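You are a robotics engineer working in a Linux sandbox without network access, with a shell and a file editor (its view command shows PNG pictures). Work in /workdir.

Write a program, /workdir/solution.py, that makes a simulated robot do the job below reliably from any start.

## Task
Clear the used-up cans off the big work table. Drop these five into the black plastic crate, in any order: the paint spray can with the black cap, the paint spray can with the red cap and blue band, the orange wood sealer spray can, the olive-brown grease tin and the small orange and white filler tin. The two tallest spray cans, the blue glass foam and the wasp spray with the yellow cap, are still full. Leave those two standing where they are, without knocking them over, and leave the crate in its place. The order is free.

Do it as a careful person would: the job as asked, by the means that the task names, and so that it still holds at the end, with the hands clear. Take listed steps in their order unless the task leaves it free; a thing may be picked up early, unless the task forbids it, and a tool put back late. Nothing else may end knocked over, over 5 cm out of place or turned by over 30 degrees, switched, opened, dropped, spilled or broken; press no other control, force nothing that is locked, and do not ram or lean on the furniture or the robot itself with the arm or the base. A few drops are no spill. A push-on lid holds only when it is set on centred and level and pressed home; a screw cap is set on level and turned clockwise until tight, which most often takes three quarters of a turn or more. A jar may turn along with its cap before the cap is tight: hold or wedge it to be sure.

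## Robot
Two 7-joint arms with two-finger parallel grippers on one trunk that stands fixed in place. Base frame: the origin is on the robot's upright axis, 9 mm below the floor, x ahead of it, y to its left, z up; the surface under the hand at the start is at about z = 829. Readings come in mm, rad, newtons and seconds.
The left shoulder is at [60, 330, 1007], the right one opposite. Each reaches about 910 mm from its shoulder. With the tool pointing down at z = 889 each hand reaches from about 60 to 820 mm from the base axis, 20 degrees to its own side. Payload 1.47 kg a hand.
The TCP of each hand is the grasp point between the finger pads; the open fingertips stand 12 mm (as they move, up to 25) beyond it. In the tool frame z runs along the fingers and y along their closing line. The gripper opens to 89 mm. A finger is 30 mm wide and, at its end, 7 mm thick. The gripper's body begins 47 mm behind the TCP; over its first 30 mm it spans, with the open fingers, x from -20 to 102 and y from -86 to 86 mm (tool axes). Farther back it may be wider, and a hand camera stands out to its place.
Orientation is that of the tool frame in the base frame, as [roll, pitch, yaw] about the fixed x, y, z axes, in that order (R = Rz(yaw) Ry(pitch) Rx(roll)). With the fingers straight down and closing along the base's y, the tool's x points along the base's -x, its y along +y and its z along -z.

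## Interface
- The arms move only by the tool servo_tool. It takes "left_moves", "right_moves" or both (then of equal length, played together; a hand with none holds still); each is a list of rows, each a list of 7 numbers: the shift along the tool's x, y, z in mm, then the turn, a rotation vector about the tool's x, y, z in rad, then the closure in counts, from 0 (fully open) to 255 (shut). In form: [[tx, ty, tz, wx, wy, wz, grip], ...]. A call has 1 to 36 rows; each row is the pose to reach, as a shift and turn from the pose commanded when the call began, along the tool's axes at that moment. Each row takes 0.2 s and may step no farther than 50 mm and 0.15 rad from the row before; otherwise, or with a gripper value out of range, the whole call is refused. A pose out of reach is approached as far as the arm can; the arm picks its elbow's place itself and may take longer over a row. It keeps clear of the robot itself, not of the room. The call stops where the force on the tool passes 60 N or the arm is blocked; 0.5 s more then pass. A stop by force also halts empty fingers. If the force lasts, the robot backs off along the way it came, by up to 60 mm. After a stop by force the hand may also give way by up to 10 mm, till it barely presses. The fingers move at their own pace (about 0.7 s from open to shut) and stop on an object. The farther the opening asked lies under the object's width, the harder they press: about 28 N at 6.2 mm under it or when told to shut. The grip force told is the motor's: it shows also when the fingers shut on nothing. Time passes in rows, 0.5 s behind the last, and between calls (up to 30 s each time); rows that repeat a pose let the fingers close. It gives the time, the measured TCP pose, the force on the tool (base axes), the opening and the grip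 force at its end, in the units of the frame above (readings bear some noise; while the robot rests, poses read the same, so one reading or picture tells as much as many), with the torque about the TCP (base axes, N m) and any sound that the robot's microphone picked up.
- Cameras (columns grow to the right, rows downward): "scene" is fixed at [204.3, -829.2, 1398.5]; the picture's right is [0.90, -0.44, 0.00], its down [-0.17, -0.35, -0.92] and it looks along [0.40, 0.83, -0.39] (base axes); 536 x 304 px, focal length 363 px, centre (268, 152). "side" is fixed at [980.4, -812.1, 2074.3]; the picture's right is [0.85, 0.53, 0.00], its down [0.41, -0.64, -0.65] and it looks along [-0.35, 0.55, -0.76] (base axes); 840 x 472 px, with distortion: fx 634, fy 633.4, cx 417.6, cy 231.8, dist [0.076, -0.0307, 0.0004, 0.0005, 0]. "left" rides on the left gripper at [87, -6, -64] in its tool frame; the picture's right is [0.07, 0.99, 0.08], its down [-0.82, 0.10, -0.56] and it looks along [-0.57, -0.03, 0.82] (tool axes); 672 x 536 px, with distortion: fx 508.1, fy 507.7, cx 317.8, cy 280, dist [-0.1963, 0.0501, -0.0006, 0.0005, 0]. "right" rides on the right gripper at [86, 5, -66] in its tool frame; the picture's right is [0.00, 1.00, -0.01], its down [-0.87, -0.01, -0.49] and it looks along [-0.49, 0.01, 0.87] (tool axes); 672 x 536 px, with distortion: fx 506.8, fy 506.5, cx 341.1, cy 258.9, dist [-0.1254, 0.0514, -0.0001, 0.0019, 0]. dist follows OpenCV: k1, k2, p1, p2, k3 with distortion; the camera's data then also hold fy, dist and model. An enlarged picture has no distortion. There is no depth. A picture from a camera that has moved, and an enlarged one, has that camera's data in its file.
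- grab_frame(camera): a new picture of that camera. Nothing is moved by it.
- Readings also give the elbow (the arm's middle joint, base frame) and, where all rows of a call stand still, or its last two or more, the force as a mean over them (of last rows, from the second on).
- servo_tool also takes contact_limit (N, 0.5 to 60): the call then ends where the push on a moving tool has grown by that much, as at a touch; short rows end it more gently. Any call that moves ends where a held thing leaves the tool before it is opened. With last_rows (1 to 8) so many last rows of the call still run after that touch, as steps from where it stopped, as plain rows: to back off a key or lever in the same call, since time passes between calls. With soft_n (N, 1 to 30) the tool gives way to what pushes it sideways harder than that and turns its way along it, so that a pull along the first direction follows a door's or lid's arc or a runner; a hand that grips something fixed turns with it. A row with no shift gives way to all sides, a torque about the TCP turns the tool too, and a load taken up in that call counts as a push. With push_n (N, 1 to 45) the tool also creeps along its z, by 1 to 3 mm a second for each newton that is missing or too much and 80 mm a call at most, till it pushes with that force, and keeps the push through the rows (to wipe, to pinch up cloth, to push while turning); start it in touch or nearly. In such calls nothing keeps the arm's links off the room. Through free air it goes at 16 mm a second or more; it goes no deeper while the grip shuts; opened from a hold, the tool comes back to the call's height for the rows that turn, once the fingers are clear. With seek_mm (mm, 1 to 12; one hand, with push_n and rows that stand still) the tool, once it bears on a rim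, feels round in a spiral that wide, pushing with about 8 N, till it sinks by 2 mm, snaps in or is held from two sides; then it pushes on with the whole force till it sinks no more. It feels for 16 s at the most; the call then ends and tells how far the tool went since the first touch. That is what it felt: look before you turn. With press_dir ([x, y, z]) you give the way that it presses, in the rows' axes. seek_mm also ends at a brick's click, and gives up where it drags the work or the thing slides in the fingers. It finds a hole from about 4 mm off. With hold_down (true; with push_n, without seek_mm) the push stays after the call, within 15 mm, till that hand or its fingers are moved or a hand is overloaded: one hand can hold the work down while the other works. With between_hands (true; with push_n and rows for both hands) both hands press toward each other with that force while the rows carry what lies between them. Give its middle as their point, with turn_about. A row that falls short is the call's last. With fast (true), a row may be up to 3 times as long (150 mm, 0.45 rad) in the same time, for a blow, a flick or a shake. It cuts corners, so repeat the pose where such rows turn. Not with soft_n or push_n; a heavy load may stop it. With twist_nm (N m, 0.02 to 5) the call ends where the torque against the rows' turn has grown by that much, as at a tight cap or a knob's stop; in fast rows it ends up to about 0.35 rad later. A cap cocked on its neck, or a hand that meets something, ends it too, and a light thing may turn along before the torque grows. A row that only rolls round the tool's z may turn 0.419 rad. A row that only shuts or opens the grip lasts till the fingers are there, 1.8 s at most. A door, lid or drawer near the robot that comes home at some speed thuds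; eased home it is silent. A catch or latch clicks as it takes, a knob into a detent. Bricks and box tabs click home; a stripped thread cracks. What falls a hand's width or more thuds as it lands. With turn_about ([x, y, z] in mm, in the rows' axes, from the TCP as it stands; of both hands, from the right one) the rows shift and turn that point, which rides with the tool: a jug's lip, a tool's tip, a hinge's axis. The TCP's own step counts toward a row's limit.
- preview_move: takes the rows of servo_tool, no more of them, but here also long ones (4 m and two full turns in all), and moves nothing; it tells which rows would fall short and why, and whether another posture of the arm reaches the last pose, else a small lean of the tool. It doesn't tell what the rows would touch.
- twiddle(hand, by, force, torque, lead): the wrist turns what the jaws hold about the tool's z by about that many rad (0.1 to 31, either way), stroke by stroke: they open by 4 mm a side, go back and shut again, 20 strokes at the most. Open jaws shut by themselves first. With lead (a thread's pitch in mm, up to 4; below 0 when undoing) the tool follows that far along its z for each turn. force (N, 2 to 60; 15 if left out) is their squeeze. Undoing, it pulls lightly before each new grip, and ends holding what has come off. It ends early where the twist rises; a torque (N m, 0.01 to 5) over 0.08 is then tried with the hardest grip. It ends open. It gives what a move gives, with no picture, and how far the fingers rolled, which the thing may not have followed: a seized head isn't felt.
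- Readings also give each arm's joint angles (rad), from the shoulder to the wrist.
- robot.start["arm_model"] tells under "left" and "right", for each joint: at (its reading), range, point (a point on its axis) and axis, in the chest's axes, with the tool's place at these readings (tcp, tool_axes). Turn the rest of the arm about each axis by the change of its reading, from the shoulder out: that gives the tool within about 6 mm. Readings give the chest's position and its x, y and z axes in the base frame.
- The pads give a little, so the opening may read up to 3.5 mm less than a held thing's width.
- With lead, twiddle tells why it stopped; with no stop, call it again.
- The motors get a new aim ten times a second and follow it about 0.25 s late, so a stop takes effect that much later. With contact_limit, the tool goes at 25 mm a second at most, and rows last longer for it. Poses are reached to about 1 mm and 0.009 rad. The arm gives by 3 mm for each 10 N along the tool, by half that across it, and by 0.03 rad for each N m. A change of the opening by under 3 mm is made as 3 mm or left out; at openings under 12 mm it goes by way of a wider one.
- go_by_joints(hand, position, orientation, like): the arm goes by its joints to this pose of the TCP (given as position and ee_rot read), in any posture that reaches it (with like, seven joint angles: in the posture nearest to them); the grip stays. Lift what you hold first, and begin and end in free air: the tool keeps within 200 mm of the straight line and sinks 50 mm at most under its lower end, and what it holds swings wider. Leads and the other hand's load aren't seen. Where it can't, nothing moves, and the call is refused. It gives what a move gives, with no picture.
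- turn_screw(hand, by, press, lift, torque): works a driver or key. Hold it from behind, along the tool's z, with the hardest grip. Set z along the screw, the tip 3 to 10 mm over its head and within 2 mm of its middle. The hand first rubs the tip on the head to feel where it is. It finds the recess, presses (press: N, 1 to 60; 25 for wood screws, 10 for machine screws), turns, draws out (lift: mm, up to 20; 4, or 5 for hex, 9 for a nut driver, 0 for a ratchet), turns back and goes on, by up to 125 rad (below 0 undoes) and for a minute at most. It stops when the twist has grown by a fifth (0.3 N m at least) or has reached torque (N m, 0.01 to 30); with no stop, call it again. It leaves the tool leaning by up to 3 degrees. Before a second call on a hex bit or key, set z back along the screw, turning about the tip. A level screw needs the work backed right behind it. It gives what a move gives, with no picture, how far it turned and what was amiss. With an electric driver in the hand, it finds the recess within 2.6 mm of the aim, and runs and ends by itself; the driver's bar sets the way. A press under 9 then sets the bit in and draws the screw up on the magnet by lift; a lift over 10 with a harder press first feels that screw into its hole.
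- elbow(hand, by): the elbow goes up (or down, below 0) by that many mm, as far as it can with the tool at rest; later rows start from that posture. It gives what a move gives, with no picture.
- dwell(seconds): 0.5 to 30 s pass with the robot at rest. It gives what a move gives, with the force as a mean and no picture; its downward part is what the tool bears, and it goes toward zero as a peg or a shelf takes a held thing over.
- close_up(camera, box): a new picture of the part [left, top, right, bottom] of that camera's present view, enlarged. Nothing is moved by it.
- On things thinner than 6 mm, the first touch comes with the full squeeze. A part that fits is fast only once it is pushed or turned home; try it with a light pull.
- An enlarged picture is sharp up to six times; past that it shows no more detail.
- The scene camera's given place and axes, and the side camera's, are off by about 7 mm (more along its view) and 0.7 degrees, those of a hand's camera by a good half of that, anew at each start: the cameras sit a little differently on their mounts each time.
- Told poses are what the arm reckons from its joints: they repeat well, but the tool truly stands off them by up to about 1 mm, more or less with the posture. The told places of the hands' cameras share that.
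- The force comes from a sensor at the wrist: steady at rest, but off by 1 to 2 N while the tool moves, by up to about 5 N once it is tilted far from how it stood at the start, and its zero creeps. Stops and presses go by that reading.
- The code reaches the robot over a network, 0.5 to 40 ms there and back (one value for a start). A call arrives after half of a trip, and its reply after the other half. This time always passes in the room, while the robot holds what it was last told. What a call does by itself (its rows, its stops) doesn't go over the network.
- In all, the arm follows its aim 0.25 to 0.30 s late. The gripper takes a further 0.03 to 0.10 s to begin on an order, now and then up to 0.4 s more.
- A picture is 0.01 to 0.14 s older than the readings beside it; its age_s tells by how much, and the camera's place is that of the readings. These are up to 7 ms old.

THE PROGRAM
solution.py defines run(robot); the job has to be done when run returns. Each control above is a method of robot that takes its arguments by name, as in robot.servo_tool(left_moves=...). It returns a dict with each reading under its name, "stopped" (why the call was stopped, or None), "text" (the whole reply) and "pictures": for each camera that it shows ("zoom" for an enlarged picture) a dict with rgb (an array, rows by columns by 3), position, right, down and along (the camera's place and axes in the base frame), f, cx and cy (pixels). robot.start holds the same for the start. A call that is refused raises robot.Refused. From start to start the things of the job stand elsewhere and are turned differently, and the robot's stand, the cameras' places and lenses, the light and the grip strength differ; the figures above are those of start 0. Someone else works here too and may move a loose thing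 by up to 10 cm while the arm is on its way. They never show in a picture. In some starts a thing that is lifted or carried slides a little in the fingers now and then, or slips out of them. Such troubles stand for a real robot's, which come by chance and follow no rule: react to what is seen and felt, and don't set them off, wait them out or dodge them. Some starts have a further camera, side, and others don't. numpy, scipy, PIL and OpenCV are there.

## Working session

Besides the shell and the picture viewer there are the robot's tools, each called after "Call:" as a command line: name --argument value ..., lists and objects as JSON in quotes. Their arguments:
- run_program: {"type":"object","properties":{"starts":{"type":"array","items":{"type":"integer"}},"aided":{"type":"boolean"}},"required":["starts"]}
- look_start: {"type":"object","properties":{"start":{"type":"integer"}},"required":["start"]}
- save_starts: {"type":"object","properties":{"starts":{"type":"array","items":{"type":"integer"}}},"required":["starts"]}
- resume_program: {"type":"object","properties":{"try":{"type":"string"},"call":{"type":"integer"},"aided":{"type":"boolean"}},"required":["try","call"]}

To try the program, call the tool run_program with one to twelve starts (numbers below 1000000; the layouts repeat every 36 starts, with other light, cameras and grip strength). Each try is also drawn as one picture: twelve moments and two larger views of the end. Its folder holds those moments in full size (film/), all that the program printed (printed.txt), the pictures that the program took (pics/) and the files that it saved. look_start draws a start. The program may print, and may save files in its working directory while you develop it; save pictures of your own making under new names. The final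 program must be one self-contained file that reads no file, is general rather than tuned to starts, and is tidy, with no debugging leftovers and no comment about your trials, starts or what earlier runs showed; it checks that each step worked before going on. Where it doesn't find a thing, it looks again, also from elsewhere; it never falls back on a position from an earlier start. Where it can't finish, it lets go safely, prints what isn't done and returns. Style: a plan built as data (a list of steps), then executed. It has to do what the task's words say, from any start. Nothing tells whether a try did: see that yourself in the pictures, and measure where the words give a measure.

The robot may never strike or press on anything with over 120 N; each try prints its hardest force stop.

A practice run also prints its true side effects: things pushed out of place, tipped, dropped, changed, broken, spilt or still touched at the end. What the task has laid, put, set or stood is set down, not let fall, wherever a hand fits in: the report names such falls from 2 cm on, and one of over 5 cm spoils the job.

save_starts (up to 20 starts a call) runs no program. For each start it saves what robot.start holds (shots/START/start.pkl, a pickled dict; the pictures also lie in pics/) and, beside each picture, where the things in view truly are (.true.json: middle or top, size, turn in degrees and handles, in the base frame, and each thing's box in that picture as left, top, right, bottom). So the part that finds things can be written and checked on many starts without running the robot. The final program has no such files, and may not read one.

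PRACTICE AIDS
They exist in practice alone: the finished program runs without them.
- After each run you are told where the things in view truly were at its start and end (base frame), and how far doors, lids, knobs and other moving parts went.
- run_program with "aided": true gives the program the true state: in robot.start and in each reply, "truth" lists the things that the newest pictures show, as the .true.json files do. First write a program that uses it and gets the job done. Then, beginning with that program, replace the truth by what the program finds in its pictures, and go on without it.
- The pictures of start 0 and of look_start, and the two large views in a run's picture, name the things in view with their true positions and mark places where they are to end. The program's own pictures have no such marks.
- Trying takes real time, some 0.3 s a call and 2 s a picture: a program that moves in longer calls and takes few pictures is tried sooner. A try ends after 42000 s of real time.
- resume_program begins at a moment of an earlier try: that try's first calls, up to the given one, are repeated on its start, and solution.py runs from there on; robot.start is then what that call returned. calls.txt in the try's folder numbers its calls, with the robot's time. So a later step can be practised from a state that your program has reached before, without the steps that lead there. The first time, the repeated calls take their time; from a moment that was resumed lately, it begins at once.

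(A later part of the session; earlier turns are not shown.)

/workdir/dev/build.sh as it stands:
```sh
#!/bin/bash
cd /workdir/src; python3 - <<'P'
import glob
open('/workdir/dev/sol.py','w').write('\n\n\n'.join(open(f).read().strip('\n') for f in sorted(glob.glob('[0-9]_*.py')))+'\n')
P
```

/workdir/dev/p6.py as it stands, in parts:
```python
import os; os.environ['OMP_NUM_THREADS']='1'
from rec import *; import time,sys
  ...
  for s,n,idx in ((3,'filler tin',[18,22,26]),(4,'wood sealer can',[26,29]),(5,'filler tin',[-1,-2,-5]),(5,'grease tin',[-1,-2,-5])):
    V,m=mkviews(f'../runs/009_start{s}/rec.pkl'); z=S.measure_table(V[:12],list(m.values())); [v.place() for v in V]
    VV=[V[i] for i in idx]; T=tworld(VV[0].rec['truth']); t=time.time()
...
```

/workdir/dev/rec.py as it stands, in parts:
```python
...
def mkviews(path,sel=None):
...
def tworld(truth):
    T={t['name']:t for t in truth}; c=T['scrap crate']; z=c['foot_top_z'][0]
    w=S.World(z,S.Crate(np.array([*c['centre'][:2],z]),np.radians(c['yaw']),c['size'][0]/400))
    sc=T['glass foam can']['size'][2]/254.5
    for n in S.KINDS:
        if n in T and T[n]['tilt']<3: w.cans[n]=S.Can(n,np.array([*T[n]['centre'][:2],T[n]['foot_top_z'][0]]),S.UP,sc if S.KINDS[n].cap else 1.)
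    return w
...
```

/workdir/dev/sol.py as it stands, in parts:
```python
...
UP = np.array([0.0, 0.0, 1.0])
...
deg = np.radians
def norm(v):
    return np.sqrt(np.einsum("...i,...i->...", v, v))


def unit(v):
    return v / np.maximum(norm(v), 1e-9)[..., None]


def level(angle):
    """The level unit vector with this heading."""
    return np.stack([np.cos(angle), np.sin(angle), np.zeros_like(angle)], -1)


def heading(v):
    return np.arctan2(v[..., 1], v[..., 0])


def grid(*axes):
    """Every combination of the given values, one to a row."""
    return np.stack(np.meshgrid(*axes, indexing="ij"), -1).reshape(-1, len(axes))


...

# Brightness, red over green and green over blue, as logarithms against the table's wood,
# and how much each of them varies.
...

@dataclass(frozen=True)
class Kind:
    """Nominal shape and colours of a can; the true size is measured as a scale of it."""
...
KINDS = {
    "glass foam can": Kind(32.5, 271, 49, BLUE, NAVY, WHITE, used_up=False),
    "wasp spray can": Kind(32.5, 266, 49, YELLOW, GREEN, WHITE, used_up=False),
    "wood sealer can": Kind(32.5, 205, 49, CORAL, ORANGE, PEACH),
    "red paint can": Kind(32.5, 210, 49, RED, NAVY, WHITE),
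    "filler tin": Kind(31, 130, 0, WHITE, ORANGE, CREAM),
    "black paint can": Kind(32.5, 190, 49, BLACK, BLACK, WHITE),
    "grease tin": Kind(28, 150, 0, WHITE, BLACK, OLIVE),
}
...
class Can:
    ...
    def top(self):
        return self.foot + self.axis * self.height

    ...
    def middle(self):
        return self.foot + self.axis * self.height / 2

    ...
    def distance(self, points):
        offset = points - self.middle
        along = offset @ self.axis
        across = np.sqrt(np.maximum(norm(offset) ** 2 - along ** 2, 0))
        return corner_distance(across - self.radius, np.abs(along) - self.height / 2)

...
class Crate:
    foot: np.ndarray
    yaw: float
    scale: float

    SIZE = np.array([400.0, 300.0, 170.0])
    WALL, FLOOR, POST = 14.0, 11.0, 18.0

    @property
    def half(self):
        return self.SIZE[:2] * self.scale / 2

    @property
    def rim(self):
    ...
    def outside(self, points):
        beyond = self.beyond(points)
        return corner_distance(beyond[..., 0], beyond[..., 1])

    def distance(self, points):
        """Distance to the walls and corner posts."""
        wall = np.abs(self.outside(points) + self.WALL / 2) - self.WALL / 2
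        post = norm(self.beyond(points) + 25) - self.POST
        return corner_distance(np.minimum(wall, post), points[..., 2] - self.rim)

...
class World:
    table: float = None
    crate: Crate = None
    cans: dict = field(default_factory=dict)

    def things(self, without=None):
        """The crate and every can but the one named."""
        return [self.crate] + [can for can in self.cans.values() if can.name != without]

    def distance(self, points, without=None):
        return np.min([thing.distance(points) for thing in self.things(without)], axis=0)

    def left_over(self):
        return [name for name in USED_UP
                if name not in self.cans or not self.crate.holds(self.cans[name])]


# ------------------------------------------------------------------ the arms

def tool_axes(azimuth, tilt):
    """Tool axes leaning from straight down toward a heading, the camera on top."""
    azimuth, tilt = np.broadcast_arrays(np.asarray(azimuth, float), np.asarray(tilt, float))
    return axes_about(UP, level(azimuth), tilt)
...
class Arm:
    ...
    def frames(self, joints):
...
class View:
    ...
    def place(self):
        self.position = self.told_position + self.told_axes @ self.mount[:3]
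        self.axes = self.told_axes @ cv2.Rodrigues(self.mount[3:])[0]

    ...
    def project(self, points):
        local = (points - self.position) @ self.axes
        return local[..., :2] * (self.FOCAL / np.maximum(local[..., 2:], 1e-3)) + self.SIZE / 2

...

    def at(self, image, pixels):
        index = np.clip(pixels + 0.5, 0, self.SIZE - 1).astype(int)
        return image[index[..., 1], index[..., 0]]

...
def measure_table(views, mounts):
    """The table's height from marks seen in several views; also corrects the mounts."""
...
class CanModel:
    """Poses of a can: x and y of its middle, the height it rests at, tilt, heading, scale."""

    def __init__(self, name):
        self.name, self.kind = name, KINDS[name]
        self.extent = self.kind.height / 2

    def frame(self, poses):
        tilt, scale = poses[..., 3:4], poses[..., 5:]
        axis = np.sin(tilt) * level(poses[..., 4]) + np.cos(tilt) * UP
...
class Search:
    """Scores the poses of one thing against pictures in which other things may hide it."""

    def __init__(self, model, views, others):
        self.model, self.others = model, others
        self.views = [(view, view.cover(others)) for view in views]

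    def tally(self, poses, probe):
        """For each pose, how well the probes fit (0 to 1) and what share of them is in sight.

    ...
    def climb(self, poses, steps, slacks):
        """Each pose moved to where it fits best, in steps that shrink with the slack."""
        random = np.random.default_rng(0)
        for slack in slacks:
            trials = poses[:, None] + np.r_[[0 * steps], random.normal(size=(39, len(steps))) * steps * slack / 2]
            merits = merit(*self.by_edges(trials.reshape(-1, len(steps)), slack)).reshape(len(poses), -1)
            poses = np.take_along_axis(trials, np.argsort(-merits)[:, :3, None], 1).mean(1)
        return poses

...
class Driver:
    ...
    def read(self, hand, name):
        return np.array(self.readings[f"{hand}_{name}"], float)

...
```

```bash
cd /workdir && python3 - <<'E'
p='/workdir/src/1_things.py'; s=open(p).read()
a=s.index('# Brightness, red'); b=s.index('@dataclass(frozen=True)')
s=s[:a]+'''# Brightness, red over green and green over blue of upright faces, as logarithms against
# the table's wood, and how much each of them varies. Faces that look up are brighter.
WHITE = (-0.03, -0.11, -0.24), (0.42, 0.09, 0.12)
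CREAM = (0.02, -0.04, -0.17), (0.38, 0.12, 0.13)
METAL = (-0.28, -0.13, -0.24), (0.45, 0.09, 0.12)
BLACK = (-1.05, -0.06, -0.19), (0.42, 0.09, 0.14)
RED = (-0.72, 0.90, -0.28), (0.35, 0.33, 0.30)
CORAL = (-0.65, 0.58, -0.02), (0.35, 0.22, 0.28)
ORANGE = (-0.55, 0.56, 0.22), (0.40, 0.22, 0.40)
PEACH = (-0.15, 0.10, -0.03), (0.30, 0.09, 0.15)
OLIVE = (-0.60, -0.01, 0.06), (0.32, 0.07, 0.13)
NAVY = (-0.52, -0.27, -0.57), (0.38, 0.22, 0.21)
BLUE = (-0.52, -0.75, -0.70), (0.35, 0.28, 0.22)
YELLOW = (-0.25, -0.12, 0.52), (0.35, 0.09, 0.27)
GREEN = (-0.70, -0.12, 0.12), (0.35, 0.10, 0.18)
SHADED_WOOD = (-0.75, 0.00, 0.00), (0.35, 0.08, 0.12)
TOP_LIGHT = 0.45


'''+s[b:]
s=s.replace("Kind(31, 130, 0, WHITE","Kind(31, 130, 0, METAL").replace("Kind(28, 150, 0, WHITE","Kind(28, 150, 0, METAL")
s=s.replace('''    SIZE = np.array([400.0, 300.0, 170.0])''','''    name = "crate"
    SIZE = np.array([400.0, 300.0, 170.0])''')
s=s.replace('''        """The crate and every can but the one named."""
        return [self.crate] + [can for can in self.cans.values() if can.name != without]''','''        """All that has been found, but for the thing named."""
        return [thing for thing in (self.crate, *self.cans.values()) if thing and thing.name != without]''')
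open(p,'w').write(s)
E
cat > src/3_b_find.py <<'E'
# ------------------------------------------------- finding things in pictures

class Probes:
    """Points on a thing's surface that should show given colours, for a batch of poses.

    Each part is (points, surface normals, weights, colour, tangents). Where there are
    tangents, the points lie on an edge that has the colour on its left.
    """

    def __init__(self, parts):
        points, normals, weights, colours, tangents = zip(*parts)

        def joined(arrays):
            return np.concatenate([np.broadcast_to(a, p.shape) for a, p in zip(arrays, points)], 1)

        self.points, self.tangents, self.weights = joined(points), joined(tangents), np.hstack(weights)
        means, self.spreads = np.repeat(colours, [p.shape[1] for p in points], 0).swapaxes(0, 1)
        self.means = means + joined(normals)[..., 2:] * (TOP_LIGHT, 0, 0)

    def likeness(self, colours):
        return 1 / (1 + (norm((colours - self.means) / self.spreads) / 1.8) ** 4)

    def fits(self, view, slack):
        """How well each probe fits; with a slack (mm), as an edge that may be so far off."""
        if not slack:
            return self.likeness(view.at(view.colours, self.points))
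        rays = view.position - self.points
        inward = unit(np.cross(rays, self.tangents)) * np.maximum(slack, 1.8 * norm(rays) / view.FOCAL)[..., None]
        inner, outer = view.at(view.colours, self.points + inward), view.at(view.colours, self.points - inward)
        contrast = norm((inner - outer) / (0.2, 0.12, 0.12)) ** 2
        return self.likeness(inner) * (1 - 0.8 / (1 + contrast))


def facing(normals, points, eye):
    """How squarely the eye sees a surface, from 0 to 1."""
    return np.clip(2.5 * (normals * unit(eye - points)).sum(-1) - 0.5, 0, 1)


class CanModel:
    """Poses of a can: x and y of its middle, the height it rests at, tilt, heading, scale."""

    STANDING_STEPS = np.array([1, 1, 0, 0, 0, 0.004])
    FALLEN_STEPS = np.array([1, 1, 0.5, 0.008, 0.015, 0])

    def __init__(self, name):
        self.name, self.kind = name, KINDS[name]
        self.extent = self.kind.height / 2

    def frame(self, poses):
        tilt, scale = poses[..., 3:4], poses[..., 5:]
        axis = np.sin(tilt) * level(poses[..., 4]) + np.cos(tilt) * UP
        rise = self.extent * np.abs(np.cos(tilt)) + self.kind.radius * np.abs(np.sin(tilt))
        return poses[..., :3] + scale * (rise * UP - self.extent * axis), axis, scale

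    def thing(self, pose):
        foot, axis, _ = self.frame(pose)
        return Can(self.name, foot, axis, pose[5])

    @staticmethod
    def pose(can):
        tilt = np.arccos(np.clip(can.axis[2], -1, 1))
        rest = min(can.foot[2], can.top[2]) - can.radius * np.sin(tilt)
        return np.r_[can.middle[:2], rest, tilt, heading(can.axis), can.scale]

    def clear_of(self, poses, things):
        """Which poses don't put the can deep inside other things."""
        foot, axis, scale = self.frame(poses[:, None])
        core = foot + scale * axis * np.linspace(30, self.kind.height - 30, 4)[:, None]
        return np.min([thing.distance(core) for thing in things], axis=(0, 2)) > 15

    def probes(self, poses, eye, edges):
        foot, axis, scale = self.frame(poses[:, None])
        side = unit(np.cross(axis, eye - foot))
        front = np.cross(side, axis)

        def around(heights, angles, radius=self.kind.radius):
            spokes = np.cos(angles)[..., None] * front + np.sin(angles)[..., None] * side
            return foot + scale * (np.array(heights)[..., None] * axis + radius * spokes), spokes

        if not edges:
            lid, _ = around(self.kind.height, [0], radius=0)
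            parts = [(lid, axis, facing(axis, lid, eye), self.kind.top, 0)]
            for low, high, colour in self.kind.stripes:
                points, spokes = around((low + high) / 2, [0])
                parts.append((points, spokes, facing(spokes, points, eye), colour, 0))
            return Probes(parts)
        lid, spokes = around(self.kind.height, deg(np.arange(0, 360, 24)))
        parts = [(lid, axis, facing(axis, lid, eye), self.kind.top, np.cross(axis, spokes))]
        outline = np.arccos(np.minimum(scale[..., 0] * self.kind.radius / norm(np.cross(axis, eye - foot)), 1))
        signs = np.repeat([1, -1], 3)
        for low, high, colour in self.kind.stripes:
            points, spokes = around(np.repeat([low, high], 3), deg([-45, 0, 45] * 2))
            weights = facing(spokes, points, eye)
            parts.append((points, spokes, weights, colour, np.cross(axis, spokes) * signs[:, None]))
            if min(low, high - low) > 40:
                points, spokes = around(low + (high - low) * np.array([0.25, 0.45, 0.65] * 2), outline * signs)
                parts.append((points, spokes + 0.3 * front, weights[:, [1, 1, 4] * 2], colour, axis * signs[:, None]))
        return Probes(parts)


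class CrateModel:
    """Poses of the crate: x, y and z of its foot, yaw, scale. It is known by its rim and floor holes."""

    STEPS = np.array([1, 1, 0, 0.006, 0.005])
    PITCH, HOLE = np.array([42.3, 47.6]), 13.0
    name, extent = Crate.name, 150.0

    @staticmethod
    def thing(pose):
        return Crate(pose[:3], pose[3], pose[4])

    @staticmethod
    def pose(crate):
        return np.r_[crate.foot, crate.yaw, crate.scale]

    @staticmethod
    def clear_of(poses, _):
        return np.ones(len(poses), bool)

    def probes(self, poses, eye, edges):
        foot, axes, scale = poses[:, None, :3], level(poses[:, 3:4] + [0, np.pi / 2]), poses[:, None, 4:]
        offset = (eye - foot) / scale

        def on_floor(local, colour, tangents=0):
            at_rim = local + (offset @ axes.swapaxes(1, 2) - local) * Crate.SIZE[2] / offset[..., 2:]
            seen = (np.abs(at_rim) < Crate.SIZE[:2] / 2 - Crate.WALL).all(-1)
            return foot + scale * (local @ axes + (Crate.FLOOR - 3) * UP), UP, 1.0 * seen, colour, tangents

        if not edges:
            return Probes([on_floor(grid([-1.5, -0.5, 0.5, 1.5], [-1, 1]) * self.PITCH, SHADED_WOOD),
                           on_floor(grid([-1, 0, 1], [-0.5, 0.5]) * self.PITCH, BLACK)])
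        holes, parts = grid(np.arange(8) - 3.5, np.arange(5) - 2) * self.PITCH, []
        for outward in np.array([(1, 0), (0, 1), (-1, 0), (0, -1)]):
            along = np.array([[-outward[1], outward[0]]])
            wall = (outward + np.linspace(-0.8, 0.8, 15)[:, None] * along) * (Crate.SIZE[:2] / 2 - 1)
            rim = foot + scale * (wall @ axes + (Crate.SIZE[2] - 2) * UP)
            parts += [on_floor(holes + self.HOLE * outward, SHADED_WOOD, along @ axes),
                      (rim, UP / 2, np.ones(rim.shape[:2]), BLACK, along @ axes)]
        return Probes(parts)


def merit(fit, in_sight):
    """How far a pose can be believed."""
    return (fit - 0.2) * in_sight / (in_sight + 0.25)


class Search:
    """Scores the poses of one thing against pictures in which other things may hide it."""

    def __init__(self, name, views, world):
        self.model = CrateModel() if name == Crate.name else CanModel(name)
        self.others = world.things(without=name)
        self.views = [(view, view.cover(self.others)) for view in views]

    def tally(self, poses, slack):
        """For each pose, how well the probes fit and what share of them is in sight.

        Each probe is averaged over the pictures that show it. The mean over the probes is
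        geometric, so that one part that fits can't make up for another that doesn't.
        """
        count = self.model.probes(poses[:1], self.views[0][0].position, slack > 0).weights.size
        fitting, in_sight = np.zeros((2, len(poses), count), np.float32)
        for view, cover in self.views:
            near = np.flatnonzero(view.frames(poses[:, :3] + 60 * UP, self.model.extent))
            for first in range(0, len(near), 2000):
                batch = near[first:first + 2000]
                probes = self.model.probes(poses[batch], view.position, slack > 0)
                weights = probes.weights * (probes.points[..., 2] > view.at(cover, probes.points))
                fitting[batch] += weights * probes.fits(view, slack)
                in_sight[batch] += weights
        trust = in_sight / (in_sight + 0.5)
        logs = np.log(0.06 + 0.94 * fitting / (in_sight + 1e-6))
        return np.exp((trust * logs).sum(-1) / (trust.sum(-1) + 1e-6)), trust.mean(-1)

    def judge(self, thing, slack=2.5):
        fit, in_sight = self.tally(self.model.pose(thing)[None], slack)
        return fit[0], in_sight[0]

    def ranked(self, poses, slack):
        return poses[np.argsort(-merit(*self.tally(poses, slack)))]

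    def climb(self, poses, steps, slacks):
        """Each pose moved to where it fits best, in steps that shrink with the slack."""
        random = np.random.default_rng(0)
        for slack in slacks:
            trials = poses[:, None] + np.r_[[0 * steps], random.normal(size=(39, len(steps))) * steps * slack / 2]
            merits = merit(*self.tally(trials.reshape(-1, len(steps)), slack)).reshape(len(poses), -1)
            poses = np.take_along_axis(trials, np.argsort(-merits)[:, :3, None], 1).mean(1)
        return poses

    def refine(self, pose, steps):
        return self.model.thing(self.climb(pose[None], steps, (4, 3, 2, 2, 1.5, 1.5, 1, 1))[0])

    def best(self, poses, steps):
        """The thing at the pose that fits best out of many rough ones, and its merit."""
        poses = self.ranked(poses, 0)[:6000]
        poses = poses[np.argsort(~self.model.clear_of(poses, self.others), kind="stable")]
        poses, seeds = self.ranked(poses[:2000], 7), []
        while len(poses) and len(seeds) < 8:
            seeds.append(poses[0])
            poses = poses[(np.abs(poses - poses[0]) > 25 * steps).any(-1)]
        seeds = self.climb(np.array(seeds), steps, (7, 7, 7, 5, 5, 4, 3))
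        merits = merit(*self.tally(seeds, 2.5)) - ~self.model.clear_of(seeds, self.others)
        thing = self.refine(seeds[np.argmax(merits)], steps)
        return thing, merit(*self.judge(thing)) if merits.max() > 0 else 0.0


LIKELY, CERTAIN = 0.26, 0.36


def seek_crate(views, world):
    scale = world.scales.get(Crate.name, 0.98)
    poses = grid(np.arange(500, 1100, 12), np.arange(-500, 500, 12), [world.table],
                 deg(np.arange(0, 180, 7.5)), [scale])
    return Search(Crate.name, views, world).best(poses, CrateModel.STEPS)


def seek_can(name, views, world):
    """The can wherever it stands, lies or leans, on the table or in the crate."""
    def everywhere(spacing, tilts, headings, scales):
        poses = grid(np.arange(100, 1100, spacing), np.arange(-900, 900, spacing), [world.table],
                     deg(tilts), deg(headings), scales)
        inside = world.crate.outside(poses[:, :3]) < 0
        poses[inside, 2] = world.crate.floor
        return poses, inside

    search = Search(name, views, world)
    scales = [world.scales[name]] if name in world.scales else [0.94, 1.04]
    standing = search.best(everywhere(10, [0], [0], scales)[0], CanModel.STANDING_STEPS)
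    if standing[1] > CERTAIN:
        return standing
    flat, inside = everywhere(14, [90], np.arange(0, 360, 15), scales)
    propped = [flat[inside] + (0, 0, lift, deg(slope), 0, 0)
               for lift, slope in ((0, -60), (0, -40), (0, -20), (0, 20), (0, 40), (30, 0), (58, 0))]
    fallen = search.best(np.concatenate([flat, *propped]), CanModel.FALLEN_STEPS)
    return max(standing, fallen, key=lambda found: found[1])


def find_missing(views, world):
    """Enter every missing thing that the pictures show, the plainest first."""
    if world.crate is None:
        crate, belief = seek_crate(views, world)
        if belief < LIKELY:
            return
        world.enter(crate)
    found = sorted((seek_can(name, views, world) for name in world.missing()), key=lambda found: -found[1])
    for rank, (can, belief) in enumerate(found):
        if rank and (belief < CERTAIN or world.distance(can.middle) < 15):
            can, belief = seek_can(can.name, views, world)
        if belief > LIKELY:
            world.enter(can)


def displaced(views, world):
    """The names of the things whose places are in sight but don't show them."""
    names = []
    for thing in world.things():
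        fit, in_sight = Search(thing.name, views, world).judge(thing, slack=4)
        if fit < np.interp(in_sight, [0.08, 0.4], [0, 0.45]):
            names.append(thing.name)
    return names
E
python3 - <<'E'
p='/workdir/src/3_a_views.py'; s=open(p).read()
s=s.replace('''    def at(self, image, pixels):
        index = np.clip(pixels + 0.5, 0, self.SIZE - 1).astype(int)''','''    def frames(self, points, margin):
        """Which points lie in the picture, or less than the margin (mm) outside it."""
        local = (points - self.position) @ self.axes
        return (np.abs(local[:, :2]) < local[:, 2:] * self.SIZE / 2 / self.FOCAL + margin).all(-1)

    def at(self, image, points):
        index = np.clip(self.project(points) + 0.5, 0, self.SIZE - 1).astype(int)''')
open(p,'w').write(s)
p='/workdir/src/1_things.py'; s=open(p).read()
s=s.replace('''    cans: dict = field(default_factory=dict)
''','''    cans: dict = field(default_factory=dict)
    scales: dict = field(default_factory=dict)

    def enter(self, thing):
        self.scales[thing.name] = thing.scale
        if thing.name == Crate.name:
            self.crate = thing
        else:
            self.cans[thing.name] = thing

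    def forget(self, name):
        if name == Crate.name:
            self.crate = None
        else:
            self.cans.pop(name, None)

    def missing(self):
        return [Crate.name] * (self.crate is None) + [name for name in KINDS if name not in self.cans]
''')
open(p,'w').write(s)
E
dev/build.sh; cd dev; cat > p7.py <<'E'
import os; os.environ['OMP_NUM_THREADS']='1'
from rec import *; import time,sys
from sol import *
np.set_printoptions(precision=2,suppress=True,linewidth=200)
st=[]; rng=np.random.default_rng(0)
for s in sys.argv[1:]:
    V,m=mkviews(f'../runs/009_start{s}/rec.pkl'); z=S.measure_table(V[:12],list(m.values())); [v.place() for v in V]
    T=tworld(V[0].rec['truth']); w=World(z); t=time.time(); find_missing(V[:12],w)
    print(s,w.missing(),np.array([norm(c.top-T.cans[n].top) for n,c in w.cans.items()]),np.array([merit(*Search(t.name,V[:12],w).judge(t)) for t in w.things()]),round(time.time()-t))
    for v in V[10:]:
        tr={t['name']:t for t in v.rec['truth']}
        for n in list(w.cans):
            if n in tr and norm(tr[n]['centre'][:2]-w.cans[n].middle[:2])>15: w.forget(n)
        if v.rec['tag'][:5]=='carry': w.forget(v.rec['tag'][6:])
        for t in w.things():
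            se=Search(t.name,[v],w); f,i=se.judge(t,4)
            if i>.08 and f<.5: print('   low',v.rec['tag'],t.name,round(f,2),round(i,2))
            for d in (0,8,15,30,80): st.append((d,t.name=='crate',*se.judge(replace(t,foot=t.foot+d*level(rng.uniform(0,7))),4)))
st=np.array(st)
for c in (0,1):
  for d in (0,8,15,30,80):
    x=st[(st[:,0]==d)&(st[:,1]==c)&(st[:,3]>.3)]; print(c,d,len(x),np.percentile(x[:,2],[0,5,50,95,100]))
E
python3 p7.py 0 3 4 > o1.txt & python3 p7.py 5 6 7 > o2.txt; wait; cat o1.txt o2.txt
```

```text
0 [] [1.4  1.07 1.7  1.97 1.74 2.87 3.13] [0.4  0.51 0.5  0.5  0.48 0.48 0.49 0.45] 29
   low hover:filler tin wood sealer can 0.48 0.09
   low carry:filler tin crate 0.49 0.38
   low home crate 0.5 0.37
   low carry:red paint can crate 0.36 0.36
   low home crate 0.44 0.41
   low carry:black paint can crate 0.31 0.34
   low home crate 0.34 0.37
   low hover:wood sealer can crate 0.3 0.23
   low carry:wood sealer can crate 0.31 0.37
   low home crate 0.29 0.41
3 [] [2.57 1.29 0.96 0.52 1.07 1.79 1.53] [0.41 0.49 0.48 0.47 0.47 0.47 0.46 0.42] 18
   low home crate 0.41 0.31
   low carry:red paint can crate 0.3 0.31
   low carry:black paint can crate 0.34 0.38
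   low home crate 0.31 0.32
   low hover:wood sealer can crate 0.26 0.38
   low carry:wood sealer can crate 0.32 0.31
   low home crate 0.31 0.46
4 [] [1.18 0.9  1.02 2.45 1.88 4.38 1.08] [0.36 0.51 0.48 0.46 0.45 0.46 0.43 0.48] 28
   low carry:red paint can crate 0.4 0.25
   low home crate 0.5 0.43
   low carry:filler tin crate 0.33 0.25
   low home crate 0.41 0.43
   low home crate 0.35 0.25
   low hover:black paint can crate 0.31 0.26
   low carry:black paint can crate 0.33 0.39
   low home crate 0.33 0.25
0 0 141 [0.6  0.65 0.84 0.92 0.92]
0 8 144 [0.26 0.31 0.42 0.65 0.77]
0 15 147 [0.15 0.19 0.27 0.42 0.47]
0 30 141 [0.11 0.14 0.19 0.32 0.4 ]
0 80 133 [0.07 0.08 0.12 0.21 0.33]
1 0 30 [0.26 0.29 0.47 0.73 0.82]
1 8 29 [0.2  0.25 0.37 0.55 0.61]
1 15 26 [0.18 0.2  0.29 0.37 0.44]
1 30 27 [0.16 0.17 0.25 0.33 0.39]
1 80 30 [0.15 0.16 0.2  0.3  0.36]
5 [] [2.26 2.35 0.83 1.49 2.89 0.93 1.42] [0.39 0.46 0.45 0.48 0.49 0.41 0.41 0.46] 45
   low home crate 0.49 0.44
   low carry:grease tin crate 0.32 0.38
   low carry:black paint can crate 0.43 0.42
   low home crate 0.37 0.44
   low hover:red paint can crate 0.32 0.28
   low carry:red paint can crate 0.36 0.39
   low home crate 0.28 0.44
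   low hover:wood sealer can crate 0.34 0.5
   low descend:wood sealer can crate 0.25 0.14
   low carry:wood sealer can crate 0.25 0.44
   low home crate 0.31 0.42
6 [] [1.01 1.5  1.85 3.39 1.2  2.22 2.36] [0.41 0.5  0.48 0.46 0.46 0.44 0.47 0.4 ] 16
   low carry:filler tin crate 0.44 0.35
   low hover:red paint can crate 0.37 0.09
   low carry:red paint can crate 0.44 0.35
   low home crate 0.45 0.53
   low carry:black paint can crate 0.31 0.5
   low home crate 0.35 0.35
   low carry:wood sealer can crate 0.3 0.35
   low home crate 0.24 0.53
7 [] [3.87 2.18 1.95 2.58 2.8  1.54 1.84] [0.39 0.49 0.49 0.48 0.48 0.46 0.4  0.45] 14
   low hover:grease tin filler tin 0.46 0.27
   low carry:grease tin crate 0.49 0.34
   low carry:filler tin crate 0.43 0.27
   low home crate 0.45 0.44
   low carry:red paint can crate 0.34 0.37
   low home crate 0.35 0.44
   low carry:black paint can crate 0.26 0.37
   low home crate 0.36 0.37
   low carry:wood sealer can crate 0.34 0.37
   low home crate 0.28 0.44
0 0 160 [0.51 0.68 0.83 0.91 0.91]
0 8 159 [0.23 0.32 0.43 0.64 0.78]
0 15 158 [0.15 0.2  0.26 0.37 0.46]
0 30 157 [0.13 0.14 0.19 0.29 0.46]
0 80 149 [0.07 0.08 0.11 0.19 0.26]
1 0 36 [0.24 0.26 0.44 0.73 0.75]
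1 8 36 [0.19 0.23 0.35 0.56 0.64]
1 15 37 [0.16 0.2  0.27 0.35 0.42]
1 30 35 [0.14 0.16 0.22 0.28 0.35]
1 80 36 [0.14 0.16 0.2  0.25 0.3 ]
```

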